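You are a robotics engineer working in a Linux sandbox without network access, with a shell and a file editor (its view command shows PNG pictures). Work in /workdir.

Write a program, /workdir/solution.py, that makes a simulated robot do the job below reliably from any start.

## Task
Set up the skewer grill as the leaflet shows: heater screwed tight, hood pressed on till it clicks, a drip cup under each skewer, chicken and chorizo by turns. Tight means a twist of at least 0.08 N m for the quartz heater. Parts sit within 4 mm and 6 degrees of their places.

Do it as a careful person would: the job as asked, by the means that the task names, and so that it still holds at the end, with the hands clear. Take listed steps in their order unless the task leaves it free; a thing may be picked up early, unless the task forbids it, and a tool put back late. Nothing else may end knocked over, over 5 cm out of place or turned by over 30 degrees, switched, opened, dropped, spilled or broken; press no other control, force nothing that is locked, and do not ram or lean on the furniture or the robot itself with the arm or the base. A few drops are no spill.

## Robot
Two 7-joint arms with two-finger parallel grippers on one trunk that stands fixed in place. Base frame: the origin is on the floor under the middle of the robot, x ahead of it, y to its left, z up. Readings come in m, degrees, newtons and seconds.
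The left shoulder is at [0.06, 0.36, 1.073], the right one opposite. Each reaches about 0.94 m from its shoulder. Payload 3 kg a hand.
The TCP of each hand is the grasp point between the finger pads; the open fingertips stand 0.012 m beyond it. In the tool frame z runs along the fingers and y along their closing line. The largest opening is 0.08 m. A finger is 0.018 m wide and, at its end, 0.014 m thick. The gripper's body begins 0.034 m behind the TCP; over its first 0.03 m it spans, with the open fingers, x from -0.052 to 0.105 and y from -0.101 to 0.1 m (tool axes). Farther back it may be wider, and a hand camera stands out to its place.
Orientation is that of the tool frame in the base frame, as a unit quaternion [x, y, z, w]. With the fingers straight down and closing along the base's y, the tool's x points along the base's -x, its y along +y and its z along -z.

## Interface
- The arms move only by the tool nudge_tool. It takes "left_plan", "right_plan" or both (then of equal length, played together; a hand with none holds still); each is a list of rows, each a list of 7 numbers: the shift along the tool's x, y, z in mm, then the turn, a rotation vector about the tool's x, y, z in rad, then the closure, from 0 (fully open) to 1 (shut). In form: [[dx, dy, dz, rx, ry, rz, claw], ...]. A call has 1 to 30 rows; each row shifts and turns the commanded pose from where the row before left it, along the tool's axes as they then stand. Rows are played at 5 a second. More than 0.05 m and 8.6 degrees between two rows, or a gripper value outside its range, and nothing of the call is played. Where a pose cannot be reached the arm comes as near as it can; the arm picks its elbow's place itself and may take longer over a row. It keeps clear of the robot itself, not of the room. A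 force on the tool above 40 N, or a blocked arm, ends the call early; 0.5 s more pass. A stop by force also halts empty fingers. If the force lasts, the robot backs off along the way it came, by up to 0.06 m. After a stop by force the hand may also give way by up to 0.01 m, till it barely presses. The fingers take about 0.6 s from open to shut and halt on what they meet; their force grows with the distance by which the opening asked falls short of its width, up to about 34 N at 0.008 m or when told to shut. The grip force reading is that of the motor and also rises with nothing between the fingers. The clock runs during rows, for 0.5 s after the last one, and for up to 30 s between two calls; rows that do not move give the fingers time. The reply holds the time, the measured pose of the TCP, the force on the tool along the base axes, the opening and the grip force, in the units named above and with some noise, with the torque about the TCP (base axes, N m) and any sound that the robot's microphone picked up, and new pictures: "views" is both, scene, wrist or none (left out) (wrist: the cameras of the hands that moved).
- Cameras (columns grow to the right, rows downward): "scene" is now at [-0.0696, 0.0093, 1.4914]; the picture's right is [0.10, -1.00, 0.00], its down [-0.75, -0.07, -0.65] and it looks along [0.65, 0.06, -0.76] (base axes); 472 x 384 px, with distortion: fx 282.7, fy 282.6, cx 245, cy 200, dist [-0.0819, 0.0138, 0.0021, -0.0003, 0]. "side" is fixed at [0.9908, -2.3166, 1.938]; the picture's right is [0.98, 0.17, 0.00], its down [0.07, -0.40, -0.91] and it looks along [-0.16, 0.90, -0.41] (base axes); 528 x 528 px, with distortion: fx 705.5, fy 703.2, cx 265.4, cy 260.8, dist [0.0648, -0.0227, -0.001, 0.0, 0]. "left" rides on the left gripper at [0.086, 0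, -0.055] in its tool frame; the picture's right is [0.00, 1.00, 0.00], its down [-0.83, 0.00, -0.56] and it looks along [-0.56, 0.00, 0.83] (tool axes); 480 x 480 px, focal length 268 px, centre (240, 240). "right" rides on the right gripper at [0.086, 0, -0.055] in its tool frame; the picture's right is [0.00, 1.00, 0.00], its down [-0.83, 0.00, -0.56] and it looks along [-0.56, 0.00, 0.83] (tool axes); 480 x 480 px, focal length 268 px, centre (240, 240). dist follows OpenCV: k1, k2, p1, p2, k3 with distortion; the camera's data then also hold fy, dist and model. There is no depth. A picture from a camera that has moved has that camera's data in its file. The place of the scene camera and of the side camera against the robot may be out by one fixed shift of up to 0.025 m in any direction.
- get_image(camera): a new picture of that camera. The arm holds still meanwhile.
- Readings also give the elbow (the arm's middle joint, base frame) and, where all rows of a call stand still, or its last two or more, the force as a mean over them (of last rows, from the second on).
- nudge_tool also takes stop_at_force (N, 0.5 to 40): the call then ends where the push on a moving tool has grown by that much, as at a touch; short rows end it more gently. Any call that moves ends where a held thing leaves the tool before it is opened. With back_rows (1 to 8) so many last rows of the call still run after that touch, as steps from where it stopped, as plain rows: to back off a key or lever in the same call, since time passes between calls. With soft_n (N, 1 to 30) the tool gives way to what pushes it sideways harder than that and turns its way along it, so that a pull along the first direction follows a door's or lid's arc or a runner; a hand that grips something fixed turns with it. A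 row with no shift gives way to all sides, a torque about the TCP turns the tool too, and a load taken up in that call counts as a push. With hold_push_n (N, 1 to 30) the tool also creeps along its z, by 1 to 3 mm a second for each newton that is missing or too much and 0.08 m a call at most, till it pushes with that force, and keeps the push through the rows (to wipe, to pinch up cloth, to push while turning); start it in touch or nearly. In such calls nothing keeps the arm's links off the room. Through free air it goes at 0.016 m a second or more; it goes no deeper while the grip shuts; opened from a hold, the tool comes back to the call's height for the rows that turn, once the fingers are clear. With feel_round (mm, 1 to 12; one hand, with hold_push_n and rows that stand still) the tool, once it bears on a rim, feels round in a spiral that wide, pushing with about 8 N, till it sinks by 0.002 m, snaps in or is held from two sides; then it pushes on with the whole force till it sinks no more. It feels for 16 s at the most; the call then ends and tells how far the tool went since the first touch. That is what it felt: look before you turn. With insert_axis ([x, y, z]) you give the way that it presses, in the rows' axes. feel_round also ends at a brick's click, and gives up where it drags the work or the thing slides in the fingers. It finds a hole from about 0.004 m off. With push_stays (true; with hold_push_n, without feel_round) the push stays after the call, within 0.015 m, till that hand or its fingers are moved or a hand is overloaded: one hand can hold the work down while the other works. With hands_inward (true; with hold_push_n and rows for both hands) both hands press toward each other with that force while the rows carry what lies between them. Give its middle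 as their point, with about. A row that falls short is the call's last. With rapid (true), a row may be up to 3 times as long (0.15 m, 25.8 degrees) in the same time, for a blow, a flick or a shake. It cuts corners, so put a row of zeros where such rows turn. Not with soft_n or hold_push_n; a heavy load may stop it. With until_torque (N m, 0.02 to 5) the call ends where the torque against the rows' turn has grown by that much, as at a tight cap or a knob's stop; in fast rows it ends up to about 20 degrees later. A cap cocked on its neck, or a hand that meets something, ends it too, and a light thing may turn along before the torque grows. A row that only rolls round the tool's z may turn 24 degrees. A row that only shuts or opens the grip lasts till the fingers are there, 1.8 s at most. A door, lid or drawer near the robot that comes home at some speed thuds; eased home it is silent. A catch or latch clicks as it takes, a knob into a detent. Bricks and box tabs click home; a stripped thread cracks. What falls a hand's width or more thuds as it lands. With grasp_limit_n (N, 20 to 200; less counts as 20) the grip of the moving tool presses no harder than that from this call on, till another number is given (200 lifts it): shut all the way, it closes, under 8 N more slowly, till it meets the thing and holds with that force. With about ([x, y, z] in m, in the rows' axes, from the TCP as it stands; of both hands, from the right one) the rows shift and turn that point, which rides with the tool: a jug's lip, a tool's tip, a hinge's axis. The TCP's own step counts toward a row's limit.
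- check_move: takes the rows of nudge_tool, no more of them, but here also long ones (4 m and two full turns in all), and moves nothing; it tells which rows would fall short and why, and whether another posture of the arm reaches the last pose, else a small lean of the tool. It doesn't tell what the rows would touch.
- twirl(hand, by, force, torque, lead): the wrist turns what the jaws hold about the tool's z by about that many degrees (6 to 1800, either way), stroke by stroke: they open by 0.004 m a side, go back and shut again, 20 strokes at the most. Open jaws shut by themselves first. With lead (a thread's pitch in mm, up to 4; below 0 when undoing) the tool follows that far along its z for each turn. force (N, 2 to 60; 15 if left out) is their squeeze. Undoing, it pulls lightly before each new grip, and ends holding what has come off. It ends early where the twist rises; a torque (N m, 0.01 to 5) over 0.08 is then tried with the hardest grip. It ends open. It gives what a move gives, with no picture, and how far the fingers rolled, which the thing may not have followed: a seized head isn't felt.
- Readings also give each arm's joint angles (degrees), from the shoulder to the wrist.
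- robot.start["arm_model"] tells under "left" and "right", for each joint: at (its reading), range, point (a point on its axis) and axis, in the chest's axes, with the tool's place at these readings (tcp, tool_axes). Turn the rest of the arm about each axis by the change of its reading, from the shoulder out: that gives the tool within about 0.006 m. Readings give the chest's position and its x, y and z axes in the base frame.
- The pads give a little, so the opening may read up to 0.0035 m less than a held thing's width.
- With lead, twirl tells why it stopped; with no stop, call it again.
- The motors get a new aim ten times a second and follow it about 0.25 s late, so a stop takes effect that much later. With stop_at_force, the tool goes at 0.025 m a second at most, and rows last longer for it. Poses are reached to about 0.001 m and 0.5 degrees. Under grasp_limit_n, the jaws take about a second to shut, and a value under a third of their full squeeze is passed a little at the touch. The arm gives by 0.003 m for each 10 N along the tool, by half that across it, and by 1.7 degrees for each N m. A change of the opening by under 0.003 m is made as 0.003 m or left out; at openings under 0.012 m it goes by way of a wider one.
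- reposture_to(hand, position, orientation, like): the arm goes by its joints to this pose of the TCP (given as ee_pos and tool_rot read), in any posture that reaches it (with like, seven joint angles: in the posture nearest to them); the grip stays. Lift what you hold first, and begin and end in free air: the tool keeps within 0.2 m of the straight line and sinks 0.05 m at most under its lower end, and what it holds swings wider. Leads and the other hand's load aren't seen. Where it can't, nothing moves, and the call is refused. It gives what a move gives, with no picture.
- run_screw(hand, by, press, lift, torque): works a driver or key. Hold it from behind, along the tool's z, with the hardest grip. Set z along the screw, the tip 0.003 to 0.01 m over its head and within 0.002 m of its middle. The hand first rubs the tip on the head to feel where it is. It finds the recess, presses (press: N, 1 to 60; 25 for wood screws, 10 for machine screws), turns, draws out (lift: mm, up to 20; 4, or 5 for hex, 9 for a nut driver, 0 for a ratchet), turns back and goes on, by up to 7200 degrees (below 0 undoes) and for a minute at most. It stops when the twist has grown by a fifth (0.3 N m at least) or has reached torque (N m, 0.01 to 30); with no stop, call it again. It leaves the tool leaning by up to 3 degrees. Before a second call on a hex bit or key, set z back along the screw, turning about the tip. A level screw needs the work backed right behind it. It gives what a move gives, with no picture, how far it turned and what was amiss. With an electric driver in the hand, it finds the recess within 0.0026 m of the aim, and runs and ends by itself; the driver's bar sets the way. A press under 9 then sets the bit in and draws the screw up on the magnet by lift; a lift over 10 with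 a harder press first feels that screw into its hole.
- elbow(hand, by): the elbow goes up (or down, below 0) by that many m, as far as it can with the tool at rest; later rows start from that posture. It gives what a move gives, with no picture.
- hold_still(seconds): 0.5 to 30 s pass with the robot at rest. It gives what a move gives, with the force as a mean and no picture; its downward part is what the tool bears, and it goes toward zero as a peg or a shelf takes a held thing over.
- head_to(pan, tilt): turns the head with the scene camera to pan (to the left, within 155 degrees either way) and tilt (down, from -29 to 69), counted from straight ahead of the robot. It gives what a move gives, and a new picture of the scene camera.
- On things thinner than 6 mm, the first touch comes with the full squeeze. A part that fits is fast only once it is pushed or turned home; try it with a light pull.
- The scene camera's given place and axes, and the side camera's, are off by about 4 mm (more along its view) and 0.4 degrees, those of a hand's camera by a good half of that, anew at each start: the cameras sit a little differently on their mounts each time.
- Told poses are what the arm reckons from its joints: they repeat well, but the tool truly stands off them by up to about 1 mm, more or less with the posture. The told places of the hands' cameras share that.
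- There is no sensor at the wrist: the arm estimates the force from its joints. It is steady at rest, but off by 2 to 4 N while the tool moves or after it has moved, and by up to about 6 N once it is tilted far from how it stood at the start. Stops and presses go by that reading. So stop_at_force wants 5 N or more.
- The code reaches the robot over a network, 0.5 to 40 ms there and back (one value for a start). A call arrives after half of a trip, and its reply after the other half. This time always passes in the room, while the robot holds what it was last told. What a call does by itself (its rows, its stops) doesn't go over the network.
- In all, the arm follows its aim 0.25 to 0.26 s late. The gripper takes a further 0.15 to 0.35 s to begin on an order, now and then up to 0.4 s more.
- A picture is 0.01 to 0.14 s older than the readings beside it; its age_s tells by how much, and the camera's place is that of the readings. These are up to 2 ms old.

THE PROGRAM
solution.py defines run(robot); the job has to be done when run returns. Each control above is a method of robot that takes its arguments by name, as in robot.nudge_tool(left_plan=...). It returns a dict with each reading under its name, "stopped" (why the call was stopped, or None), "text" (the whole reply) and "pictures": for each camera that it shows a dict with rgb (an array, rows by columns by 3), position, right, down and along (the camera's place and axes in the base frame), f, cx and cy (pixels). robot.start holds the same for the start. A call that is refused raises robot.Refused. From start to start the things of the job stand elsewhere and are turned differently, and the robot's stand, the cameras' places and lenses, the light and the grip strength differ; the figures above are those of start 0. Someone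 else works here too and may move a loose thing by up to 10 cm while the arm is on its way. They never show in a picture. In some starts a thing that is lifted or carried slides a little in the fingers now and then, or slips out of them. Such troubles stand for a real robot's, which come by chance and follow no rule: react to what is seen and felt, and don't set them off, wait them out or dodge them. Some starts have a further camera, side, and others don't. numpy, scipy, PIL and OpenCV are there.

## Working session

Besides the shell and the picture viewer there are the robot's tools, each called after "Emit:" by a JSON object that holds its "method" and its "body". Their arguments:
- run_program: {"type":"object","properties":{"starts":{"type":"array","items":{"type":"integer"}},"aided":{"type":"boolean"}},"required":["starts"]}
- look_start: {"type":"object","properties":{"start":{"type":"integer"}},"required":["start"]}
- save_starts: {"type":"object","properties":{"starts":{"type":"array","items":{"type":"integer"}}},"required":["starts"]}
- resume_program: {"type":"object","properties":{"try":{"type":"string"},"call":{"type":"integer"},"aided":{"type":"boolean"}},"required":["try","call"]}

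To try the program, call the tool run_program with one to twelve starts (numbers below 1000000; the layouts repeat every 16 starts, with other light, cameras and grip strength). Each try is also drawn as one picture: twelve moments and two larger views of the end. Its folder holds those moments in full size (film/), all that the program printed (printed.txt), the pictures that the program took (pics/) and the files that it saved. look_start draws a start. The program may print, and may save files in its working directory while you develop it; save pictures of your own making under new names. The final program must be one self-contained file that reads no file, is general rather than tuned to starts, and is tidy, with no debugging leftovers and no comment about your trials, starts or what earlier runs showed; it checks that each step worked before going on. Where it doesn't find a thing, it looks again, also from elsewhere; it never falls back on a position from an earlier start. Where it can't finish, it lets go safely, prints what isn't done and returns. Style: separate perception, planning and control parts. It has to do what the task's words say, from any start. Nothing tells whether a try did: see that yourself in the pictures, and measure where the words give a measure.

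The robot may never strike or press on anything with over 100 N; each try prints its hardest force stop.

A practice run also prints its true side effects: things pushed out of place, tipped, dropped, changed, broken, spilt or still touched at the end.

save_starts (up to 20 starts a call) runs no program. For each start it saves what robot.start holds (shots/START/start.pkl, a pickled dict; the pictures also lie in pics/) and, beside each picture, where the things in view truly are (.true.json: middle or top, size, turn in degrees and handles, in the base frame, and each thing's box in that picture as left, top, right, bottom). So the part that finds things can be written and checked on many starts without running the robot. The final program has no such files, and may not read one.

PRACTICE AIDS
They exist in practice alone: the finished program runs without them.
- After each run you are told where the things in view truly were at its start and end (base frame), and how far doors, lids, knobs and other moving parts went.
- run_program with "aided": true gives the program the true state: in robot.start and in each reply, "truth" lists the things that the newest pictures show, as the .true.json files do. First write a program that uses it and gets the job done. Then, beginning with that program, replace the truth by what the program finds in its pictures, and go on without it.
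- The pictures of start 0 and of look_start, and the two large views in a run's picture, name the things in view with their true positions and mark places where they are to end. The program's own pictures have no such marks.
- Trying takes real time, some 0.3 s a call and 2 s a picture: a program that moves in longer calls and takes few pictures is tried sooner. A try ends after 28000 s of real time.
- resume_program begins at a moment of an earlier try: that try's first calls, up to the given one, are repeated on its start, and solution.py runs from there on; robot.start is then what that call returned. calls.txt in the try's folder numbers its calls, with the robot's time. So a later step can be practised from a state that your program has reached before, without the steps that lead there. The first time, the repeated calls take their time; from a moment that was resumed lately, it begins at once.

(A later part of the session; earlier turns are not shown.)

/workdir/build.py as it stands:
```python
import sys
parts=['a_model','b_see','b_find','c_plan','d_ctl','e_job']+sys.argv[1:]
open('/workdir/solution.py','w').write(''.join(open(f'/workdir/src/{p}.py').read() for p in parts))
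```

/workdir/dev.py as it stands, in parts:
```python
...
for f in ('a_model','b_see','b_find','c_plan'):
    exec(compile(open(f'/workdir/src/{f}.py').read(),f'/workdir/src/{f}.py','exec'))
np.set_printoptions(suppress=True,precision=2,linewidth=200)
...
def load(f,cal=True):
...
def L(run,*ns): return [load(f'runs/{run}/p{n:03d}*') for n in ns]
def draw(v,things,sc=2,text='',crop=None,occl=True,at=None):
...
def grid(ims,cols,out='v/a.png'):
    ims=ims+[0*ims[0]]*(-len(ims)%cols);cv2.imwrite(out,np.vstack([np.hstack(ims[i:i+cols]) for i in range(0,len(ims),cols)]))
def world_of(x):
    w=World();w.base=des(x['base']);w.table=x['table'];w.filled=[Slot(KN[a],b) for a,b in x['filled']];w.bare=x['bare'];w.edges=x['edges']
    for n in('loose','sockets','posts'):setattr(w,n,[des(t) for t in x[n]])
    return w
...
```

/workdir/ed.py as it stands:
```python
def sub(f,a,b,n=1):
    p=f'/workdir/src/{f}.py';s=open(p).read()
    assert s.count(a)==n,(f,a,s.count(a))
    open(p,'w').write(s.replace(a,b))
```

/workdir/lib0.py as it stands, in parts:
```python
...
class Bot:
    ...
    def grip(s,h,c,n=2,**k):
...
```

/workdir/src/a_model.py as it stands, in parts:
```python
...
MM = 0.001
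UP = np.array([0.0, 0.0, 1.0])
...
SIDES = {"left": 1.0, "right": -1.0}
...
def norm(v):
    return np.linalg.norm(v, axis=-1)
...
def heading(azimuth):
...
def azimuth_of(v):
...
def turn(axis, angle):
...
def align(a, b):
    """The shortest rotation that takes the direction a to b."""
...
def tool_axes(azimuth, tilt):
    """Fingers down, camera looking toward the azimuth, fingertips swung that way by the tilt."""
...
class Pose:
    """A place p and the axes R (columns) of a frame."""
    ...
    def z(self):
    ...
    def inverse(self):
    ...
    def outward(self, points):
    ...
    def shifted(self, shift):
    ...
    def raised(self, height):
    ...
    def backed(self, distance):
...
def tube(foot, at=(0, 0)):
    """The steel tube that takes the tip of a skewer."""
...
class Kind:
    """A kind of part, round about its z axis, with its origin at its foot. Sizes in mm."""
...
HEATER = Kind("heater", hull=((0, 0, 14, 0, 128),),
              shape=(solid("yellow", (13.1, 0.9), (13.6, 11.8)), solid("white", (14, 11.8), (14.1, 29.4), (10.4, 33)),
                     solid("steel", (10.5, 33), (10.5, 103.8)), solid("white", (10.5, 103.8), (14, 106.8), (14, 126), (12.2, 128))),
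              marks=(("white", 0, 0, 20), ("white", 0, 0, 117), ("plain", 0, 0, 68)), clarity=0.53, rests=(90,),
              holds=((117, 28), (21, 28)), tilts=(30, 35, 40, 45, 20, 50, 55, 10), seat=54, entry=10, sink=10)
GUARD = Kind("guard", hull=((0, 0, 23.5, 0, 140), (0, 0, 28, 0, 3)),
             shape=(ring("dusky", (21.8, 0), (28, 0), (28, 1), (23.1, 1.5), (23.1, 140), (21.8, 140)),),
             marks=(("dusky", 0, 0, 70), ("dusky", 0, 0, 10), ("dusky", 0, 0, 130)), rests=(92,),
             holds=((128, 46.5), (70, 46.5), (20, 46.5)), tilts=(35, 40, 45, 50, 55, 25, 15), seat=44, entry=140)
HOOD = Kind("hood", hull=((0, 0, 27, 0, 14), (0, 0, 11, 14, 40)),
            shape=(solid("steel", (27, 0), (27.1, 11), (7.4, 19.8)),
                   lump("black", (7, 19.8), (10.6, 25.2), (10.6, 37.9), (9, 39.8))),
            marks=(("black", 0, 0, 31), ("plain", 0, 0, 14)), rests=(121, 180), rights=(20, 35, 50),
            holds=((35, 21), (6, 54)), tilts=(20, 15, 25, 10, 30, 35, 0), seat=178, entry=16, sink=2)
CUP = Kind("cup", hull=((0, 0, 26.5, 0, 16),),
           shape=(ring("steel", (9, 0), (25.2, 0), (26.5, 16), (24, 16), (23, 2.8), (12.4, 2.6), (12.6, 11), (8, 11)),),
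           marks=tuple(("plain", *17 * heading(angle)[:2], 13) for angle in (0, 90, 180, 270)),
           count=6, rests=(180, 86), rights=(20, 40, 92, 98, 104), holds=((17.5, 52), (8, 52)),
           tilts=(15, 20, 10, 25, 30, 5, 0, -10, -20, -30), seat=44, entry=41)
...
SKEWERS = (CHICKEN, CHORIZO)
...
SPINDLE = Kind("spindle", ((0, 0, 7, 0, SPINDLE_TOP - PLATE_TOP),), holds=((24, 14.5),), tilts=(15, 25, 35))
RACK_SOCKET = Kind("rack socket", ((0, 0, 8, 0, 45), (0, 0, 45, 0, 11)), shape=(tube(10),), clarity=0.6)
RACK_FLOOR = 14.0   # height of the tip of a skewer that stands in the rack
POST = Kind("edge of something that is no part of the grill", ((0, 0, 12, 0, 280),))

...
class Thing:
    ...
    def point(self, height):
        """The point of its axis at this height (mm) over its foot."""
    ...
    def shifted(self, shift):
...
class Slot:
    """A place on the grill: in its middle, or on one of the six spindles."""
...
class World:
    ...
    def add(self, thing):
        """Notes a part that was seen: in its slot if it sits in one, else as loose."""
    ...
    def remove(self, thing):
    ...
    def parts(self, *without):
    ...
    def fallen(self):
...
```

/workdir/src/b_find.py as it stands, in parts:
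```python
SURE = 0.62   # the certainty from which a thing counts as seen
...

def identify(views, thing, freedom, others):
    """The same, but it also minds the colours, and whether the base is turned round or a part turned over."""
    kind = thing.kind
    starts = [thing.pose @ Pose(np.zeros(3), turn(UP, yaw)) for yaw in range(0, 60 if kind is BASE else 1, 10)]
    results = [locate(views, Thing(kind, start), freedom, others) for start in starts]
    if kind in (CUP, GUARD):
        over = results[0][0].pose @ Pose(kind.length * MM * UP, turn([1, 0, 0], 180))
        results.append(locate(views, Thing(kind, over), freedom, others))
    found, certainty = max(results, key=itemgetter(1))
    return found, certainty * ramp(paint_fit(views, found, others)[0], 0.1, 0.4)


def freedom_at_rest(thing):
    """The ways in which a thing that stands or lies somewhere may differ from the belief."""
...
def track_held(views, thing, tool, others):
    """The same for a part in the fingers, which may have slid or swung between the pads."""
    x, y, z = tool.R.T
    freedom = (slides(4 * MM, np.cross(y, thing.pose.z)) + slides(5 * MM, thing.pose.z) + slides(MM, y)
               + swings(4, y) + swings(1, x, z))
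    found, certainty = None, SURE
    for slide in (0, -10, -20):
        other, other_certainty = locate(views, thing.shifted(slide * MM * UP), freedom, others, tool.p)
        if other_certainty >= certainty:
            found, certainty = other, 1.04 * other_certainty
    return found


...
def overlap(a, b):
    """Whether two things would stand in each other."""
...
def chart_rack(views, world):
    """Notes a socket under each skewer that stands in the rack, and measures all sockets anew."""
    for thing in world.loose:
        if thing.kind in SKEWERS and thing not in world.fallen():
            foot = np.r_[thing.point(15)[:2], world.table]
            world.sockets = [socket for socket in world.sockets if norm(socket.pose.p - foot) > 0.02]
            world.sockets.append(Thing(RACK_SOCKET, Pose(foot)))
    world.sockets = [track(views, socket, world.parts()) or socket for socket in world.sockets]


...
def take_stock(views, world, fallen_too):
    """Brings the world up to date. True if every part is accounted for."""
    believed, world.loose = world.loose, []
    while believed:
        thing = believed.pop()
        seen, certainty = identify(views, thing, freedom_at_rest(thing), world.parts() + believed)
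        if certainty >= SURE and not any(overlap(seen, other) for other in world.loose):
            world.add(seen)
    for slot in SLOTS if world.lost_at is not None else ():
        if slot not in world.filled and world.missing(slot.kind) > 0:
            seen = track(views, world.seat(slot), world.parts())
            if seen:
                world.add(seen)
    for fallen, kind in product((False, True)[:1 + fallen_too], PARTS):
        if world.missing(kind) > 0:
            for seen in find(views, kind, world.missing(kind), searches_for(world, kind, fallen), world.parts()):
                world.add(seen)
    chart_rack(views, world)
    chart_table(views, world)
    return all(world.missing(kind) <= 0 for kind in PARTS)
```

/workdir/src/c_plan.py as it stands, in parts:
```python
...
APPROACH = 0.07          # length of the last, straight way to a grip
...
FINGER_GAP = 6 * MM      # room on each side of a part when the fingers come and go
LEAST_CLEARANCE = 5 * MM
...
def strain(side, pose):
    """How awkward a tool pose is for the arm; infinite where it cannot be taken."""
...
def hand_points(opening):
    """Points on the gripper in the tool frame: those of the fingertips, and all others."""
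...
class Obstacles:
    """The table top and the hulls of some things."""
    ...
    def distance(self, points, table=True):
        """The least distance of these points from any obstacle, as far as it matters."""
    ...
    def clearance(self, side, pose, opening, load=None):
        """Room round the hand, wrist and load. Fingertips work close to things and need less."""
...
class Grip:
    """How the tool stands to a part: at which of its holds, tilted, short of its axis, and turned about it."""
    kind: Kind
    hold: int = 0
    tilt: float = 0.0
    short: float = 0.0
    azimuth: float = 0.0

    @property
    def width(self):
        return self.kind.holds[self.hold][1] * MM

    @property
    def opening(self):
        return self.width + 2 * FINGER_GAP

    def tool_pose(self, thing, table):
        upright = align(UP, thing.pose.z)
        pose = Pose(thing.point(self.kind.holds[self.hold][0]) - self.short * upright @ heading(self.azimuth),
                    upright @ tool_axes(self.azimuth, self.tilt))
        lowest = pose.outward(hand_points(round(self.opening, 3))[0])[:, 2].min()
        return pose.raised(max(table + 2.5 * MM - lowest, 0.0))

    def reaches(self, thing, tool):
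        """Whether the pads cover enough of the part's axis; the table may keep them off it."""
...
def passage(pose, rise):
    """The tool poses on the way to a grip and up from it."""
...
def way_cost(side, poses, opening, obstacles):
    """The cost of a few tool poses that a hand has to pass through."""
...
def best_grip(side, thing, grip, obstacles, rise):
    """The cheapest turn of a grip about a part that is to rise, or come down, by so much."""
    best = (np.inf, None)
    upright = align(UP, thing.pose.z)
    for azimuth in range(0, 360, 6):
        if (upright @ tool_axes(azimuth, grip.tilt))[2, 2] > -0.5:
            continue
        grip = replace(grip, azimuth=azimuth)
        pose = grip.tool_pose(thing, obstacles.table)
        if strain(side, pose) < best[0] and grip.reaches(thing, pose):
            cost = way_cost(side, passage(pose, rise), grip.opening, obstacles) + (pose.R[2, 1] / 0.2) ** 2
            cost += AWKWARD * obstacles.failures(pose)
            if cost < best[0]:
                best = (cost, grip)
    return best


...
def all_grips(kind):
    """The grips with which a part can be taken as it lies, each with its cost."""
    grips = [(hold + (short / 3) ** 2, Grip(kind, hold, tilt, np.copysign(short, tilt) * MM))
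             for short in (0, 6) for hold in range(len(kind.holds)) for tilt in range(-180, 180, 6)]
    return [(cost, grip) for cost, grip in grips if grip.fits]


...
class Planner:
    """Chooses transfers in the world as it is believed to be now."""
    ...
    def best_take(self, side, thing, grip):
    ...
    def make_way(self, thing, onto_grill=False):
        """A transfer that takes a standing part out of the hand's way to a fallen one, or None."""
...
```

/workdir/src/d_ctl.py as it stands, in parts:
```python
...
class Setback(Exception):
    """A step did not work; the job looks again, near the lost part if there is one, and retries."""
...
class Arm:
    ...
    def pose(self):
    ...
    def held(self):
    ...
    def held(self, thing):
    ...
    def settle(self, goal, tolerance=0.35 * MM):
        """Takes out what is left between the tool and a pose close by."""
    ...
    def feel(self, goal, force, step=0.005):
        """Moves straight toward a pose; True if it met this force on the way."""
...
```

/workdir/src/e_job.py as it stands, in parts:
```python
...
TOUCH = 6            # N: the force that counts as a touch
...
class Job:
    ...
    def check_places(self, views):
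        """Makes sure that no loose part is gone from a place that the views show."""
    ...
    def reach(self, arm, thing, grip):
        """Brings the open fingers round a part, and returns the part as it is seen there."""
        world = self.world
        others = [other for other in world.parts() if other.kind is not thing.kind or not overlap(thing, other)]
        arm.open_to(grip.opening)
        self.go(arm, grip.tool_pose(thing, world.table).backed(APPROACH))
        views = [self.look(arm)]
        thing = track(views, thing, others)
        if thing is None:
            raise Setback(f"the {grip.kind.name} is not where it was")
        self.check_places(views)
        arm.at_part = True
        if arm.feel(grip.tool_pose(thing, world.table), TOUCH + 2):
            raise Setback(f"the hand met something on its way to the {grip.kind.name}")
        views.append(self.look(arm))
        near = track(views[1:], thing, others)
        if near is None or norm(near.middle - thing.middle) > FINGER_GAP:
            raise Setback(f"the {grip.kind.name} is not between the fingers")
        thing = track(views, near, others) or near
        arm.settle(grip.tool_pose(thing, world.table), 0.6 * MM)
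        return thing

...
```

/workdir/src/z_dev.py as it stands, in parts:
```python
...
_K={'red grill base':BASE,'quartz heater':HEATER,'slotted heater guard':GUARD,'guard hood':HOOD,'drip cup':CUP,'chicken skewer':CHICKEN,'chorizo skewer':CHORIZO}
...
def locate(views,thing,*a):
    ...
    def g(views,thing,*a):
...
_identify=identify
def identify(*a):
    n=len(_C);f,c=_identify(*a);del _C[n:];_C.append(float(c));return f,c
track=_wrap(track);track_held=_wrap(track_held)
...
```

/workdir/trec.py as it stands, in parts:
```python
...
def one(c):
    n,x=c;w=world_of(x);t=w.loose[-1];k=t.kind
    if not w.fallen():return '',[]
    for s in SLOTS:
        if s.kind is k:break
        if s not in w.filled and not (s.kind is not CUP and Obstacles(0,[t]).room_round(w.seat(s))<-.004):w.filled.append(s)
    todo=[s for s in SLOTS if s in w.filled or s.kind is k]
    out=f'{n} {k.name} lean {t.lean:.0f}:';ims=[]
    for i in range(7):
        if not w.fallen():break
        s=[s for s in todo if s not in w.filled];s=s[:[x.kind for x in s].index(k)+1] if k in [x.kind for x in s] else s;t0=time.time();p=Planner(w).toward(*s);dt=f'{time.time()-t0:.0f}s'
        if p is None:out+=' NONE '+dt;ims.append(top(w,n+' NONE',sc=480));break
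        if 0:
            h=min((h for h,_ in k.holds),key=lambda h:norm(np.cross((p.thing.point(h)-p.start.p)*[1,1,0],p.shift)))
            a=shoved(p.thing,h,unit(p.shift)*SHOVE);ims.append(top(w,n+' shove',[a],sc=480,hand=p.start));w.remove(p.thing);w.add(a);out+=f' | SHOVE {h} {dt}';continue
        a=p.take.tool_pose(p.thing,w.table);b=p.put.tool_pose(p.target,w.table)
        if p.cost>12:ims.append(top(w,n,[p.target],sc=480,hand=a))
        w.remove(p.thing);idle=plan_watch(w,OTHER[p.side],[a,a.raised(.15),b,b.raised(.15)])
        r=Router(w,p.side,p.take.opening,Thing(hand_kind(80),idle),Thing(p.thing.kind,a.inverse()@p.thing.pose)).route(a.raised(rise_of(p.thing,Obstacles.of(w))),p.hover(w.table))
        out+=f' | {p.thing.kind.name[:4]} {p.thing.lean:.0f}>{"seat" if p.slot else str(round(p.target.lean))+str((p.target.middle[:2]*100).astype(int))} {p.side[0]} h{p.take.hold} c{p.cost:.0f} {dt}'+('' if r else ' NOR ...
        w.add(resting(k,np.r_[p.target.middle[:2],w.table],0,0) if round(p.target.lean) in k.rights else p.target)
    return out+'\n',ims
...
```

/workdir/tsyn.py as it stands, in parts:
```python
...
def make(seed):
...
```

```bash
cd /workdir && cat > /tmp/e3.py <<'EOF'
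import sys;sys.path.insert(0,'/workdir')
from ed import sub
sub('a_model','''RACK_SOCKET = Kind("rack socket", ((0, 0, 8, 0, 45), (0, 0, 45, 0, 11)), shape=(tube(10),), clarity=0.6)
RACK_FLOOR = 14.0   # height of the tip of a skewer that stands in the rack
''','''RACK_TOP, RACK_FLOOR = 10.0, 14.0   # heights of the rack's plate, and of the tip of a skewer in it
RACK_SOCKET = Kind("rack socket with its square of the plate", shape=(tube(RACK_TOP),), clarity=0.6,
                   hull=((0, 0, 8, 0, 45), (0, 0, 37, 0, 13),
                         *((x, y, 12, 0, 13) for x, y in product((-26, 26), (-26, 26)))))
''')
sub('b_find','''    world.sockets = [track(views, socket, world.parts()) or socket for socket in world.sockets]
''','''    feet = [(track(views, socket, world.parts()) or socket).pose.p for socket in world.sockets]
    rows = sum((heading(4 * azimuth_of(a - b)) for a, b in product(feet, feet) if 0.02 < norm(a - b) < 0.08), 0 * UP)
    world.sockets = [Thing(RACK_SOCKET, Pose(foot, turn(UP, azimuth_of(rows) / 4))) for foot in feet]
''')
sub('b_find','''def identify(views, thing, freedom, others):
    """The same, but it also minds the colours, and whether the base is turned round or a part turned over."""
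''','''def identify(views, thing, freedom, others, either_way_up=True):
    """The same, but it also minds the colours, and whether the base is turned round or a part turned over."""
''')
sub('b_find','''    if kind in (CUP, GUARD):
        over''','''    if either_way_up and kind in (CUP, GUARD):
        over''')
sub('b_find','''identify(views, thing, freedom_at_rest(thing), world.parts() + believed)''','''identify(views, thing, freedom_at_rest(thing), world.parts() + believed, either_way_up=False)''')
sub('b_find','''    for slide in (0, -10, -20):
        other, other_certainty = locate(views, thing.shifted(slide * MM * UP), freedom, others, tool.p)
        if other_certainty >= certainty:
            found, certainty = other, 1.04 * other_certainty
    return found
''','''    for swing, slide in product((0, 15, -15, 30, -30), (0, -10, -20)):
        if swing and certainty > 0.9:
            break
        swung = tool @ Pose(np.zeros(3), turn([0, 1, 0], swing)) @ tool.inverse() @ thing.pose.raised(slide * MM)
        other, other_certainty = locate(views, Thing(thing.kind, swung), freedom, others, tool.p)
        if other_certainty >= certainty:
            found, certainty = other, 1.04 * other_certainty
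    return found
''')
sub('c_plan','''    azimuth: float = 0.0

    @property
    def width''','''    floor: float = 0.0     # height over the table below which the fingertips do not go
    azimuth: float = 0.0
    over: bool = False     # whether the azimuth counts for a part that is upside down

    @property
    def width''')
sub('c_plan','''    def tool_pose(self, thing, table):
        upright = align(UP, thing.pose.z)
''','''    def axes_of(self, thing):
        flip = turn([1, 0, 0], 180 * self.over)
        return align(flip[:, 2], thing.pose.z) @ flip

    def tool_pose(self, thing, table):
        upright = self.axes_of(thing)
''')
sub('c_plan','table + 2.5 * MM - lowest','table + max(self.floor, 2.5 * MM) - lowest')
sub('c_plan','''    best = (np.inf, None)
    upright = align(UP, thing.pose.z)
''','''    best, grip = (np.inf, None), replace(grip, over=thing.lean > 135)
    upright = grip.axes_of(thing)
''')
sub('c_plan','''    grips = [(hold + (short / 3) ** 2, Grip(kind, hold, tilt, np.copysign(short, tilt) * MM))
             for short in (0, 6) for hold in range(len(kind.holds)) for tilt in range(-180, 180, 6)]
''','''    depths = [(0, 0, 0), (4, 6, 0)] + [(6, 0, RACK_TOP + 1.5)] * (kind in SKEWERS)
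    grips = [(hold + cost, Grip(kind, hold, tilt, np.copysign(short, tilt) * MM, floor * MM))
             for cost, short, floor in depths for hold in range(len(kind.holds)) for tilt in range(-180, 180, 6)]
''')
sub('e_job','''        thing = track(views, thing, others)
        if thing is None:
            raise Setback(f"the {grip.kind.name} is not where it was")
        self.check_places(views)
        arm.at_part = True
        if arm.feel(grip.tool_pose(thing, world.table), TOUCH + 2):
            raise Setback(f"the hand met something on its way to the {grip.kind.name}")
''','''        believed, (thing, certainty) = thing, identify(views, thing, freedom_at_rest(thing), others)
        if certainty < SURE:
            raise Setback(f"the {grip.kind.name} is not where it was")
        if thing.pose.z @ believed.pose.z < 0:
            world.remove(believed)
            world.add(thing)
            raise Setback(f"the {grip.kind.name} lies the other way round")
        self.check_places(views)
        arm.at_part, goal = True, grip.tool_pose(thing, world.table)
        touched = arm.feel(goal, TOUCH + 2)
        if touched and not (norm(arm.pose.p - goal.p) < 4 * MM and grip.reaches(thing, arm.pose)):
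            raise Setback(f"the hand met something on its way to the {grip.kind.name}")
''')
sub('e_job','''        arm.settle(grip.tool_pose(thing, world.table), 0.6 * MM)
        return thing''','''        if not touched:
            arm.settle(grip.tool_pose(thing, world.table), 0.6 * MM)
        return thing''')
EOF
python /tmp/e3.py; cat > tflip2.py <<'EOF'
from dev import *
from multiprocessing import Pool
def one(f):
    v=load(f)
    if not hasattr(v,'w'):return
    tool=Pose(np.array(v.d[v.h+'_ee_pos']),Rotation.from_quat(v.d[v.h+'_tool_rot']).as_matrix());at=tool.backed(-APPROACH).p
    c=[t for t in v.w.parts() if any(norm(t.point(h)-at)<.012 for h,_ in t.kind.holds)]
    if not c:return
    t=c[0];o=[x for x in v.w.parts() if x.kind is not t.kind or not overlap(t,x)];a,ca=locate([v],t,freedom_at_rest(t),o);b,cb=identify([v],t,freedom_at_rest(t),o)
    return f,t.kind.name,round(t.lean),round(float(ca),2),round(float(cb),2),bool(a.pose.z@b.pose.z<0)
fs=sorted(glob.glob('runs/01[3-7]*/p*reach.pkl'))
with Pool(2) as p:R=[r for r in p.map(one,fs,20) if r]
print(len(R))
for r in R:
    if r[5] or r[3]>.62 and r[4]<min(.7,r[3]-.01):print(r)
for n in (153,155):
    vs=L('017_start31',n,n+1);v=vs[0];tool=Pose(np.array(v.d[v.h+'_ee_pos']),Rotation.from_quat(v.d[v.h+'_tool_rot']).as_matrix())
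    h=track_held(vs,v.held[0],tool,v.w.parts());print(h and (h.middle/MM,h.lean),[(t.t['centre'],t.t['tilt']) for t in v.T if t.t['tilt']>8])
EOF
time python tflip2.py; cat tcases.py tsyn.py
```

```text
# builds worlds with a fallen part as perceived in the drop runs
from tfall import *
def one(c):
    r,n,k=c;k=KN[k];vs=views_of(r,n);w=vs[0].w;T=[x for v in vs for x in v.d['truth'] if x['name'] in K]
    near=lambda t:min([x for x in T if K[x['name']] is t.kind],key=lambda x:norm(t.middle-x['centre']),default=dict(centre=[0,0,0],tilt=0))
    w.loose=[t for t in w.loose if norm(t.middle-near(t)['centre'])<0.012]
    tr=[s for se in searches_for(w,k,1) for s in sightings(vs,k,5,se,w.parts())]
    tr=[s for s in tr if s[0].bottom>w.table-.008 and not any(overlap(s[0],t) for t in w.parts())];tr.sort(key=lambda s:-s[1])
    if not tr or tr[0][1]<SURE:return None
    t=identify(vs,tr[0][0],freedom_at_rest(tr[0][0]),w.parts())[0];ser=lambda t:(t.kind.name,t.pose.p,t.pose.R)
    x=dict(vs[0].d['world']);x['loose']=[ser(t) for t in w.loose if t.lean<8]+[ser(t)];x['edges']=w.edges
    return f'{r} p{n}',x
if __name__=='__main__':
    with Pool(2) as p:R=[x for x in p.map(one,[c for pat in sys.argv[1:] for c in cases(pat)],1) if x]
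    old=dict(pickle.load(open('cases.pkl','rb'))) if os.path.exists('cases.pkl') else {}
    pickle.dump(list({**old,**dict(R)}.items()),open('cases.pkl','wb'));print(len(R))
from tplan import *
def make(seed):
    r=np.random.default_rng(seed);w=mkworld(seed%16);n=r.integers(6);w.filled=list(SLOTS[:9+n])
    S=[[t for t in w.loose if t.kind is k] for k in SKEWERS];S=[s[i] for s in S for i in r.permutation(3)];k=S[n].kind;w.loose=S[n+1:];o=Obstacles.of(w)
    a,b=S[n].pose.p,w.seat(SLOTS[9+n]).pose.p
    while 1:
        p=a+(b-a)*r.uniform(0,.7)+r.normal(size=3)*.03-[.03,0,0];az=r.uniform(0,360);p=p+heading(az)*.07;p[2]=.74
        best=None
        for lean in range(50,131,2):
            t=resting(k,p,lean,az)
            for up in np.arange(0,.09,.002):
                if o.room_round(t.shifted(up*UP))>-.003:
                    if not best or t.middle[2]+up<best.middle[2]:best=t.shifted(up*UP)
                    break
        if best and p[0]>.55:break
    w.loose.append(best);mkbare(w);return w
def one(seed):
    w=make(seed);t=w.loose[-1];p=Planner(w);f=lambda hs:any(p.best_take(s,t,g)[1] for s in SIDES for _,g in all_grips(t.kind) if g.hold in hs)
    if f((0,1,2)):return 'handle',None
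    if f((3,4)):return 'rod',None
    k2=replace(t.kind,holds=tuple((h,26) for h in (51,74,96,119)))
    out=('way ' if p.make_way(t) else '')+('shove ' if p.shove(t) else '')+('food' if any(p.best_take(s,t,g)[1] for s in SIDES for _,g in all_grips(k2)) else '')
    return out,top(w,f'{seed} {t.lean:.0f} {out}',sc=400)
if __name__=='__main__':
    from collections import Counter
    with Pool(2) as p:R=p.map(one,range(120),1)
    print(Counter(r[0] for r in R));grid([r[1] for r in R if r[1] is not None and 'way' not in r[0]],7)multiprocessing.pool.RemoteTraceback: 
"""
Traceback (most recent call last):
  File "/workdir/tflip2.py", line 4, in one
    v=load(f)
  File "/workdir/dev.py", line 23, in load
    for n in('loose','sockets','posts'):setattr(w,n,[des(t) for t in x[n]])
                                                     ~~~^^^
  File "/workdir/dev.py", line 11, in <lambda>
    des=lambda t:t and Thing(KN[t[0]],Pose(t[1],t[2]))
                             ~~^^^^^^
KeyError: 'rack socket'
"""

The above exception was the direct cause of the following exception:

Traceback (most recent call last):
  File "/workdir/tflip2.py", line 12, in <module>
    with Pool(2) as p:R=[r for r in p.map(one,fs,20) if r]
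                                    ~~~~~^^^^^^^^^^^
KeyError: 'rack socket'

real	0m0.631s
user	0m0.620s
sys	0m0.206s
```

```bash
cd /workdir && python - <<'EOF'
from ed import sub
sub('a_model','''RACK_SOCKET = Kind("rack socket with its square of the plate", shape=(tube(RACK_TOP),), clarity=0.6,
''','''RACK_SOCKET = Kind("rack socket", shape=(tube(RACK_TOP),), clarity=0.6,   # a tube on its square of the plate
''')
EOF
time python tflip2.py; python tcases.py 017; cat tplan.py | head -30
```

```text
782
('runs/013_start0/p081_reach.pkl', 'cup', 0, 0.06, 0.0, True)
('runs/015_start15/p047_reach.pkl', 'guard', 86, 0.75, 0.88, True)
('runs/015_start15/p054_reach.pkl', 'guard', 86, 0.76, 0.91, True)
('runs/015_start16/p077_reach.pkl', 'cup', 0, 0.03, 0.0, True)
('runs/017_start30/p059_reach.pkl', 'cup', 0, 0.08, 0.0, True)
('runs/017_start34/p021_reach.pkl', 'cup', 180, 0.79, 1.19, True)
(array([737.35,   7.77, 923.59]), np.float64(18.765532604980567)) [([0.737, 0.008, 0.923], 19)]
(array([ 848.76, -268.27,  889.42]), np.float64(16.203250051884552)) [([0.848, -0.268, 0.889], 16)]
9
from dev import *
from tr import truth
from multiprocessing import Pool
def mkworld(i):
    w=World();w.table=0.74;w.edges=np.array([[-1,0,.52],[1,0,-1.11],[0,1,-.6],[0,-1,-.7]])
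    for t in truth(i):
        th=Thing(K[t['name']],Pose(np.r_[t['centre'][:2],t['foot_top_z'][0]],turn(UP,t['yaw'])))
        if th.kind is BASE:w.base=th
        else:w.loose.append(th)
        if 'skewer' in t['name']: w.sockets.append(Thing(RACK_SOCKET,Pose(np.r_[t['centre'][:2],0.74])))
    for p in [np.array([0.95+0.1*y,y,.74]) for y in np.arange(-.3,.04,.02)]+[np.array([x,.61,.74]) for x in np.arange(.7,1.1,.02)]:
        w.posts.append(Thing(POST,Pose(p,align(UP,unit(UP+0.35*unit(p*[1,1,0]))))))
    return w
def mkbare(w):
    o=Obstacles.of(w);w.bare=[p for x in np.arange(.58,1.0,.03) for y in np.arange(-.6,.55,.03) for p in [np.array([x,y,.74])] if o.distance(p[None],False)>0.05]
def sim(w,slots=SLOTS,route=True,verbose=False):
    out='';ok=True
    for s in slots:
      for n in range(5):
        if s in w.filled:break
        mkbare(w);t0=time.time();p=Planner(w).toward(s);t1=time.time()
        if p is None or n==4: out+=f'  {s} NONE {t1-t0:.0f}s\n';ok=False;w.filled.append(s);break
        a=p.take.tool_pose(p.thing,0.74);b=p.put.tool_pose(p.target,0.74);w.loose.remove(p.thing);o=Obstacles.of(w);k=s.kind
        idle=plan_watch(w,OTHER[p.side],[a,a.raised(.15),b,b.raised(.15)]);r=[a.p]
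        if route:r=Router(w,p.side,p.take.width,Thing(hand_kind(80),idle),Thing(k,a.inverse()@p.thing.pose)).route(a.raised(rise_of(p.thing,o)),b.raised((k.entry*MM if p.slot or k in SKEWERS and p.target.lean<8 else 0)+HEADROOM))
        if p.cost>5 or not r or verbose or not p.slot:out+=f'  {str(s):22} {"" if p.slot else f"PARK lean {p.thing.lean:.0f}>{p.target.lean:.0f} at {p.target.middle}"} {p.cost:5.1f} {p.side:5} hold {p.take.hold} tilt {p.take.tilt} short {p.take.short} early {p.early} az {p.take.azimuth} {p.put.azimuth} {t1-t0:.1f}s {time.time()-t1:.1f}s '+(' '.join(str((x[:3]*100).round().astype(int)) for x in r) if r else 'NO ROUTE')+'\n'
        ok&=bool(r)
        w.add(resting(k,np.r_[p.target.middle[:2],.74],0,0) if round(p.target.lean) in k.rights else p.target)
    return ok,out
def one(i): w=mkworld(i);return f'== {i} {w.base.pose.p}\n'+sim(w,verbose=len(sys.argv)<4)[1]
real	0m56.694s
user	1m34.992s
sys	0m15.544s
```

```bash
cd /workdir && cat > tsyn2.py <<'EOF'
from tsyn import *
C=pickle.load(open('cases.pkl','rb'))
def one(seed):
    if isinstance(seed,int):w=make(seed)
    else:seed,w=seed[0][1:].replace('start',''),world_of(seed[1])
    t=w.loose[-1];p=Planner(w);f=lambda hs,fl=1:any(p.best_take(s,t,g)[1] for s in SIDES for _,g in all_grips(t.kind) if g.hold in hs and g.floor<fl)
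    if f((0,1,2),.001):return 'handle',None
    if f((3,4),.001):return 'rod',None
    if f(range(5)):return 'floor',None
    k2=replace(t.kind,holds=tuple((h,26) for h in (51,74,96,119)))
    G=[g for _,g in all_grips(k2)];G+=[replace(g,floor=.0115) for g in G if not g.short]
    out=('way ' if p.make_way(t,True) else '')+('food' if any(p.best_take(s,t,g)[1] for s in SIDES for g in G) else '')
    return out,top(w,f'{seed} {t.lean:.0f} {out}',sc=340)
if __name__=='__main__':
    from collections import Counter
    with Pool(2) as p:R=p.map(one,range(80),1);R2=p.map(one,[c for c in C if c[1]['loose'][-1][0][:2]=='ch'],1)
    print(Counter(r[0] for r in R),Counter(r[0] for r in R2));grid([r[1] for r in R2+R if r[1] is not None and 'way' not in r[0]],7)
    v,=L('015_start15',47);t=v.w.fallen()[0];grid([draw(v,[identify([v],t,freedom_at_rest(t),v.w.parts(t))[0]],sc=1)],1,'v/b.png')
EOF
time python tsyn2.py
```

```text
Counter({'handle': 46, 'rod': 16, 'way food': 7, 'way ': 7, '': 2, 'floor': 1, 'food': 1}) Counter({'handle': 37, '': 7, 'rod': 6, 'way ': 3, 'food': 1, 'way food': 1})
real	6m20.748s
user	12m20.885s
sys	0m0.215s
```

View /workdir/v/a.png

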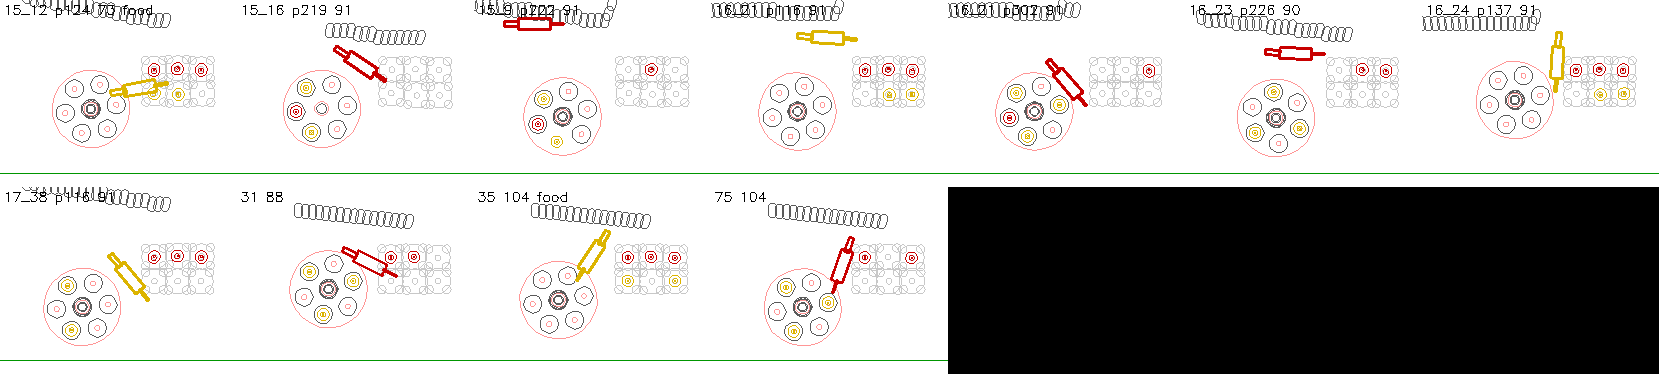

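View /workdir/v/b.png

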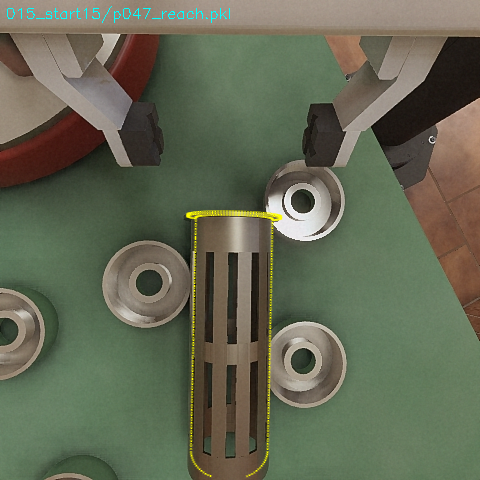

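```bash
cd /workdir && cat > twhy.py <<'EOF'
from dev import *
C=dict(pickle.load(open('cases.pkl','rb')))
for n in sys.argv[1:]:
    w=world_of(C[n]);t=w.loose[-1];print(n,t.pose.p/MM,w.table,azimuth_of(t.pose.z))
    G={}
    for x in [*w.parts(t),*w.sockets,*w.posts]:
        if x.kind not in SKEWERS:G.setdefault(x.kind.name[:5],[]).append(x)
    O={k:Obstacles(0,v) for k,v in G.items()};A=Obstacles(w.table,sum(G.values(),[]))
    k2=replace(t.kind,holds=((157,14),(24,4),(13,4),(6,4),(51,26),(74,26)))
    for h in range(6):
        best=[]
        for _,g in all_grips(k2):
            if g.hold!=h:continue
            for fl in (0,.0115) if not g.short else (0,):
              for az in range(0,360,6):
                g2=replace(g,azimuth=az,floor=fl)
                if (g2.axes_of(t)@tool_axes(az,g.tilt))[2,2]>-.5:continue
                p=g2.tool_pose(t,w.table)
                if strain('right',p)<np.inf and g2.reaches(t,p):best.append((A.clearance('right',p,g2.opening),g2,p))
        if not best:print(' ',k2.holds[h],'unreachable');continue
        c,g,p=max(best,key=itemgetter(0));tips,rest=hand_points(round(g.opening,3))
        print(' ',k2.holds[h],f'{c/MM:.1f} tilt {g.tilt} short {g.short} floor {g.floor} roll {p.R[2,1]:.2f}',{k:(round(o.distance(p.outward(tips)+4*MM*UP)/MM),round(o.distance(p.outward(rest))/MM)) for k,o in O.items() if o.clearance('right',p,g.opening)<.012})
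EOF
python twhy.py '017_start38 p116' '016_start24 p137' '016_start21 p302' '015_start16 p219' '016_start23 p226'
```

```text
017_start38 p116 [ 699.36 -235.02  754.14] 0.740517136931339 40.162129251551356
  (157, 14) 2.7 tilt 102 short 0.006 floor 0 roll 0.24 {'base': (25, 3), 'cup': (43, 10)}
  (24, 4) -2.6 tilt 96 short 0.006 floor 0 roll -0.07 {'base': (44, 2), 'cup': (58, -1), 'rack ': (-1, 8)}
  (13, 4) -0.1 tilt 126 short 0.0 floor 0 roll -0.18 {'base': (49, 0), 'rack ': (0, 10)}
  (6, 4) 4.0 tilt 114 short 0.006 floor 0 roll -0.07 {'base': (52, 7), 'rack ': (1, 7)}
  (51, 26) -2.8 tilt 84 short 0.006 floor 0 roll -0.07 {'base': (22, -1), 'cup': (43, -3), 'rack ': (-1, 6)}
  (74, 26) 3.8 tilt 90 short 0.0 floor 0 roll 0.24 {'base': (15, 5), 'rack ': (2, 4)}
016_start24 p137 [ 763.67 -191.5   757.32] 0.740400756164529 -3.3833499920674126
  (157, 14) unreachable
  (24, 4) -9.8 tilt -132 short -0.006 floor 0 roll -0.46 {'base': (-3, -10), 'cup': (13, -3), 'rack ': (3, -3)}
  (13, 4) -20.4 tilt -84 short -0.006 floor 0 roll -0.63 {'base': (-7, 18), 'rack ': (3, -6)}
  (6, 4) -22.2 tilt -84 short -0.006 floor 0 roll -0.63 {'base': (-7, 17), 'rack ': (4, -4)}
  (51, 26) -3.4 tilt -90 short -0.0 floor 0.0115 roll -0.06 {'base': (-1, 1), 'cup': (33, 5), 'rack ': (3, 4)}
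  (74, 26) -2.3 tilt -108 short -0.006 floor 0 roll 0.05 {'base': (15, 0), 'cup': (44, -1), 'rack ': (-1, 5)}
016_start21 p302 [ 721.32 -205.23  754.56] 0.7404287798469205 40.34315450707336
  (157, 14) -2.8 tilt 108 short 0.006 floor 0 roll 0.24 {'base': (5, 0), 'guard': (92, 31), 'hood': (120, 39), 'cup': (20, 2)}
  (24, 4) 1.6 tilt 126 short 0.006 floor 0 roll 0.24 {'base': (2, 9), 'cup': (20, 9), 'rack ': (6, 2)}
  (13, 4) 4.3 tilt 102 short 0.0 floor 0 roll 0.24 {'base': (6, 7), 'cup': (25, 11), 'rack ': (2, 4)}
  (6, 4) 1.0 tilt 126 short 0.006 floor 0 roll 0.03 {'base': (10, 4), 'cup': (31, 1), 'rack ': (0, 3)}
  (51, 26) -47.5 tilt 90 short 0.006 floor 0 roll 0.13 {'base': (-16, -3), 'guard': (72, 11), 'cup': (10, -8), 'rack ': (13, -5)}
  (74, 26) -52.5 tilt 90 short 0.0 floor 0 roll 0.03 {'base': (-18, -9), 'guard': (69, 4), 'hood': (120, 36), 'cup': (17, -8), 'rack ': (27, 2)}
015_start16 p219 [ 794.6  -233.22  752.12] 0.7398666117175895 56.55022237647157
  (157, 14) unreachable
  (24, 4) -4.5 tilt -138 short -0.0 floor 0 roll 0.25 {'base': (52, 2), 'rack ': (1, -4)}
  (13, 4) -5.4 tilt -138 short -0.0 floor 0 roll 0.25 {'base': (57, 11), 'rack ': (-2, -5)}
  (6, 4) -6.7 tilt -150 short -0.006 floor 0 roll 0.15 {'rack ': (-2, -6)}
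  (51, 26) 2.5 tilt 114 short 0.0 floor 0 roll 0.16 {'cup': (62, 11), 'rack ': (4, 2), 'edge ': (47, 3)}
  (74, 26) -2.9 tilt 114 short 0.006 floor 0 roll 0.06 {'base': (26, 3), 'cup': (51, -3), 'rack ': (20, 0), 'edge ': (42, -3)}
016_start23 p226 [ 871.94 -207.72  752.41] 0.7396670007943211 88.14388155969111
  (157, 14) unreachable
  (24, 4) 2.2 tilt 96 short 0.0 floor 0 roll -0.47 {'base': (83, 5), 'rack ': (22, 10), 'edge ': (26, 2)}
  (13, 4) -1.0 tilt 90 short 0.0 floor 0 roll -0.47 {'base': (89, 9), 'rack ': (11, 4), 'edge ': (21, -1)}
  (6, 4) -1.8 tilt 90 short 0.0 floor 0 roll -0.47 {'rack ': (5, -2), 'edge ': (20, -1)}
  (51, 26) -8.2 tilt -114 short -0.0 floor 0 roll 0.18 {'base': (61, 2), 'edge ': (17, -8)}
  (74, 26) unreachable
```

```bash
cd /workdir && cat > /tmp/e4.py <<'EOF'
import sys;sys.path.insert(0,'/workdir')
from ed import sub
sub('a_model','(24, 4), (13, 4))','(24, 4), (15, 4), (7, 4))')
sub('c_plan','''    floor: float = 0.0     # height over the table below which the fingertips do not go
    azimuth: float = 0.0
    over: bool = False     # whether''','''    snug: bool = False   # whether it makes do with very little room
    azimuth: float = 0.0
    over: bool = False   # whether''')
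sub('c_plan','return self.width + 2 * FINGER_GAP','return self.width + (1 if self.snug else 2) * FINGER_GAP')
sub('c_plan','table + max(self.floor, 2.5 * MM) - lowest','table + 2.5 * MM - lowest')
sub('c_plan','''    depths = [(0, 0, 0), (4, 6, 0)] + [(6, 0, RACK_TOP + 1.5)] * (kind in SKEWERS)
    grips = [(hold + cost, Grip(kind, hold, tilt, np.copysign(short, tilt) * MM, floor * MM))
             for cost, short, floor in depths for hold in range(len(kind.holds)) for tilt in range(-180, 180, 6)]
''','''    styles = (0, 0, False), (4, 6, False), (12, 3, True), (14, 8, True)
    grips = [(hold + cost, Grip(kind, hold, tilt, np.copysign(short, tilt) * MM, snug))
             for cost, short, snug in styles for hold in range(len(kind.holds)) for tilt in range(-180, 180, 6)]
''')
sub('c_plan','''def way_cost(side, poses, opening, obstacles):
    """The cost of a few tool poses that a hand has to pass through."""''','''def way_cost(side, poses, grip, obstacles):
    """The cost of a few tool poses that a hand has to pass through for a grip."""''')
sub('c_plan','''obstacles.clearance(side, pose, opening))
        if room < LEAST_CLEARANCE:''','''obstacles.clearance(side, pose, grip.opening))
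        if room < (1.5 * MM if grip.snug else LEAST_CLEARANCE):''')
sub('c_plan','passage(pose, rise), grip.opening, obstacles','passage(pose, rise), grip, obstacles')
sub('c_plan','HEADROOM), take.opening)','HEADROOM), take)')
EOF
python /tmp/e4.py; sed -i "s/h{p.take.hold} c/h{p.take.hold}{\"s\"*p.take.snug} c/" trec.py; time python trec.py '12 p124' '15 p184' '16 p34' '16 p219' '21 p116' '21 p302' '23 p226' '24 p137' 017_
```

```text
015_start12 p124 chicken lean 73: | chic 2>seat r h0 c1 43s | chic 1>seat r h0 c1 40s | chor 3>seat r h0 c1 59s | chor 2>0[ 75 -39] r h0 c0 40s | chic 73>90[ 61 -30] r h3s c27 17s | chic 90>seat r h0 c4 0s
015_start15 p184 chorizo lean 90: | chor 90>90[70 20] r h3 c14 24s | chor 90>seat l h0 c5 0s
015_start16 p34 guard lean 92: NONE 12s
015_start16 p219 chorizo lean 91: NONE 32s
016_start21 p116 chicken lean 91: | chic 1>seat r h0 c1 22s | chic 1>seat r h0 c1 18s NONE 24s
016_start21 p302 chorizo lean 91: | chor 91>90[ 61 -39] r h4 c17 30s | chor 90>seat r h0 c9 0s
016_start23 p226 chorizo lean 90: | chor 1>seat r h0 c1 14s | chic 0>0[ 75 -38] r h0 c1 14s | chor 90>90[ 61 -30] r h3s c31 12s | chor 90>seat r h0 c6 1s
016_start24 p137 chicken lean 91: | chic 0>seat r h0 c1 20s | chic 1>seat r h0 c1 25s NONE 47s
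017_start30 p123 chicken lean 91: | chic 91>90[ 61 -33] r h4 c8 18s | chic 90>seat r h0 c4 0s
017_start31 p123 chicken lean 81: | chic 81>90[70 20] r h3 c8 22s | chic 90>seat l h0 c8 1s
017_start31 p221 chorizo lean 90: | chor 90>seat r h0 c4 0s
017_start38 p116 chicken lean 91: | chic 91>90[ 61 -30] r h0s c24 18s | chic 90>seat r h0 c5 1s

real	5m22.619s
user	10m31.742s
sys	0m0.249s
```

```bash
cd /workdir && cat > res.py <<'EOF'
import sys,glob,pickle,os
run,n=sys.argv[1],int(sys.argv[2]);d=pickle.load(open(glob.glob(f'runs/{run}/p{n:03d}*')[0],'rb'))
open('src/y_res.py','w').write(f'''
_D=pickle.loads({pickle.dumps((d['world'],d['mounts']))!r})
def _ready(j):
    x,m=_D;KN={{k.name:k for k in (*_K.values(),RACK_SOCKET,POST)}};des=lambda t:Thing(KN[t[0]],Pose(t[1],t[2]));w=j.world
    w.base=des(x['base']);w.table=x['table'];w.filled=[Slot(KN[a],b) for a,b in x['filled']];w.bare=x['bare'];w.edges=x['edges'];w.lost_at=x['lost_at']
    for n in('loose','sockets','posts'):setattr(w,n,[des(t) for t in x[n]])
    j.mounts={{h:Pose(*v) for h,v in m.items()}}
    if Slot(GUARD) in w.filled or Slot(HEATER) in w.filled:j.screw_heater=lambda:0
    j.hood_clicked=Slot(HOOD) in w.filled
    j.get_ready=j.survey
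_init=Job.__init__
def _i(s,r):_init(s,r);_ready(s)
Job.__init__=_i
''')
os.system('python build.py z_dev y_res')
print('call',[l.split()[0] for l in open(f'runs/{run}/calls.txt') if 'get_image' in l][n-1])
EOF
python res.py 017_start38 117
```

```text
call 332
```

Emit:
{"method": "resume_program", "body": {"try": "017_start38", "call": 332, "aided": true}}

```text
start 38: the program ran to its end; ended at 754 s after 11 calls; force stops 0; side effects: none; picture: runs/018_start38/film.png
truly, at the start (base frame, m): red grill base middle [0.679, -0.041, 0.779], turned -85.0 degrees; slotted heater guard middle [0.952, 0.231, 0.81], turned -100.0 degrees; drip cup middle [0.713, 0.149, 0.748], turned -97.0 degrees; chicken skewer middle [0.755, -0.251, 0.84], turned 148.0 degrees; drip cup middle [0.604, 0.23, 0.748], turned -118.0 degrees; chorizo skewer middle [0.824, -0.251, 0.84], turned -59.0 degrees; drip cup middle [0.621, 0.338, 0.748], turned -104.0 degrees; chicken skewer middle [0.754, -0.322, 0.84], turned 27.0 degrees; drip cup middle [0.829, 0.134, 0.748], turned -85.0 degrees; chorizo skewer middle [0.826, -0.319, 0.84], turned -163.0 degrees; drip cup middle [0.79, 0.232, 0.748], turned -95.0 degrees; chicken skewer middle [0.755, -0.39, 0.84], turned -23.0 degrees; drip cup middle [0.702, 0.338, 0.748], turned -109.0 degrees; chorizo skewer middle [0.823, -0.389, 0.84], turned -103.0 degrees; quartz heater middle [0.861, 0.039, 0.804], turned -71.0 degrees; guard hood middle [0.877, 0.325, 0.76], turned -92.0 degrees
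truly, at the end (base frame, m): red grill base middle [0.679, -0.041, 0.779], turned -85.0 degrees; slotted heater guard middle [0.68, -0.041, 0.854], turned -101.0 degrees; drip cup middle [0.686, -0.116, 0.792], turned 95.0 degrees; chicken skewer middle [0.741, 0.004, 0.874], turned 159.0 degrees; drip cup middle [0.747, -0.072, 0.792], turned -39.0 degrees; chorizo skewer middle [0.824, -0.251, 0.84], turned -59.0 degrees; drip cup middle [0.612, -0.008, 0.792], turned 178.0 degrees; chicken skewer middle [0.608, -0.008, 0.874], turned 62.0 degrees; drip cup middle [0.742, 0.004, 0.792], turned -175.0 degrees; chorizo skewer middle [0.826, -0.319, 0.84], turned -163.0 degrees; drip cup middle [0.673, 0.036, 0.792], turned -160.0 degrees; chicken skewer middle [0.764, -0.18, 0.754], turned -50.0 degrees; drip cup middle [0.618, -0.084, 0.792], turned -43.0 degrees; chorizo skewer middle [0.823, -0.389, 0.84], turned -103.0 degrees; quartz heater middle [0.679, -0.041, 0.848], turned 104.0 degrees; guard hood middle [0.68, -0.041, 0.936], turned -122.0 degrees
```

```bash
cd /workdir && python sm.py 018
```

```text
== 018_start38 p0 Traceback (most recent call last): | p0 TypeError: identify() got an unexpected keyword argument 'either_way_u | p6 END cpu 1 {'
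```

```bash
cd /workdir && sed -i 's/^def identify(\*a):/def identify(*a,**k):/; s/f,c=_identify(\*a)/f,c=_identify(*a,**k)/' src/z_dev.py && python res.py 017_start38 117
```

```text
call 332
```

Emit:
{"method": "resume_program", "body": {"try": "017_start38", "call": 332, "aided": true}}

```text
start 38: the program ran to its end; ended at 1399 s after 308 calls; force stops 0; side effects: none; picture: runs/019_start38/film.png
truly, at the start (base frame, m): red grill base middle [0.679, -0.041, 0.779], turned -85.0 degrees; slotted heater guard middle [0.952, 0.231, 0.81], turned -100.0 degrees; drip cup middle [0.713, 0.149, 0.748], turned -97.0 degrees; chicken skewer middle [0.755, -0.251, 0.84], turned 148.0 degrees; drip cup middle [0.604, 0.23, 0.748], turned -118.0 degrees; chorizo skewer middle [0.824, -0.251, 0.84], turned -59.0 degrees; drip cup middle [0.621, 0.338, 0.748], turned -104.0 degrees; chicken skewer middle [0.754, -0.322, 0.84], turned 27.0 degrees; drip cup middle [0.829, 0.134, 0.748], turned -85.0 degrees; chorizo skewer middle [0.826, -0.319, 0.84], turned -163.0 degrees; drip cup middle [0.79, 0.232, 0.748], turned -95.0 degrees; chicken skewer middle [0.755, -0.39, 0.84], turned -23.0 degrees; drip cup middle [0.702, 0.338, 0.748], turned -109.0 degrees; chorizo skewer middle [0.823, -0.389, 0.84], turned -103.0 degrees; quartz heater middle [0.861, 0.039, 0.804], turned -71.0 degrees; guard hood middle [0.877, 0.325, 0.76], turned -92.0 degrees
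truly, at the end (base frame, m): red grill base middle [0.679, -0.041, 0.779], turned -85.0 degrees; slotted heater guard middle [0.68, -0.041, 0.854], turned -101.0 degrees; drip cup middle [0.687, -0.115, 0.792], turned 95.0 degrees; chicken skewer middle [0.741, 0.004, 0.874], turned 159.0 degrees; drip cup middle [0.747, -0.072, 0.792], turned -39.0 degrees; chorizo skewer middle [0.674, 0.033, 0.874], turned -4.0 degrees; drip cup middle [0.612, -0.008, 0.792], turned 178.0 degrees; chicken skewer middle [0.608, -0.008, 0.874], turned 62.0 degrees; drip cup middle [0.742, 0.004, 0.792], turned -175.0 degrees; chorizo skewer middle [0.752, -0.072, 0.874], turned -141.0 degrees; drip cup middle [0.673, 0.036, 0.792], turned -160.0 degrees; chicken skewer middle [0.685, -0.119, 0.874], turned 26.0 degrees; drip cup middle [0.618, -0.084, 0.792], turned -43.0 degrees; chorizo skewer middle [0.618, -0.083, 0.874], turned -78.0 degrees; quartz heater middle [0.679, -0.041, 0.848], turned 104.0 degrees; guard hood middle [0.68, -0.041, 0.936], turned -122.0 degrees
```

```bash
cd /workdir && python sm.py 019
```

```text
== 019_start38 p9 NEW chicken [764 -179 753] lean 91 az 40 | p9 T chicken right c15 L91 to [610 -310 755]L90 h5 t108 | p15 lower chicken v2 UNSEEN 0 0 0 0 0 0 0 0 0 0 0 0 0  | p15 SB the chicken is not seen in the fingers | p31 T chicken right c15 L90 to [610 -310 755]L90 h5 t120 | p35 lower chicken v2 UNSEEN 0 0 0 0 0 0 0 0 0 0 0 0 0  | p35 SB the chicken is not seen in the fingers | p43 T chicken right c13 L91 to [610 -310 755]L90 h5 t108 | p51 T chicken1 right c4 L91 to [686 -113 873]L0 h0 t55 | p53 call setback the chicken left the fingers [681 -221 902] | p62 NEW chicken [676 -242 754] lean 91 az 81 | p62 T chicken right c4 L91 to [580 -400 755]L90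 h3 t84 | p70 T chicken1 right c3 L91 to [686 -116 874]L0 h0 t55 | p88 call setback the chorizo left the fingers [826 -315 956] | p94 NEW up | p110 END cpu 181 
```

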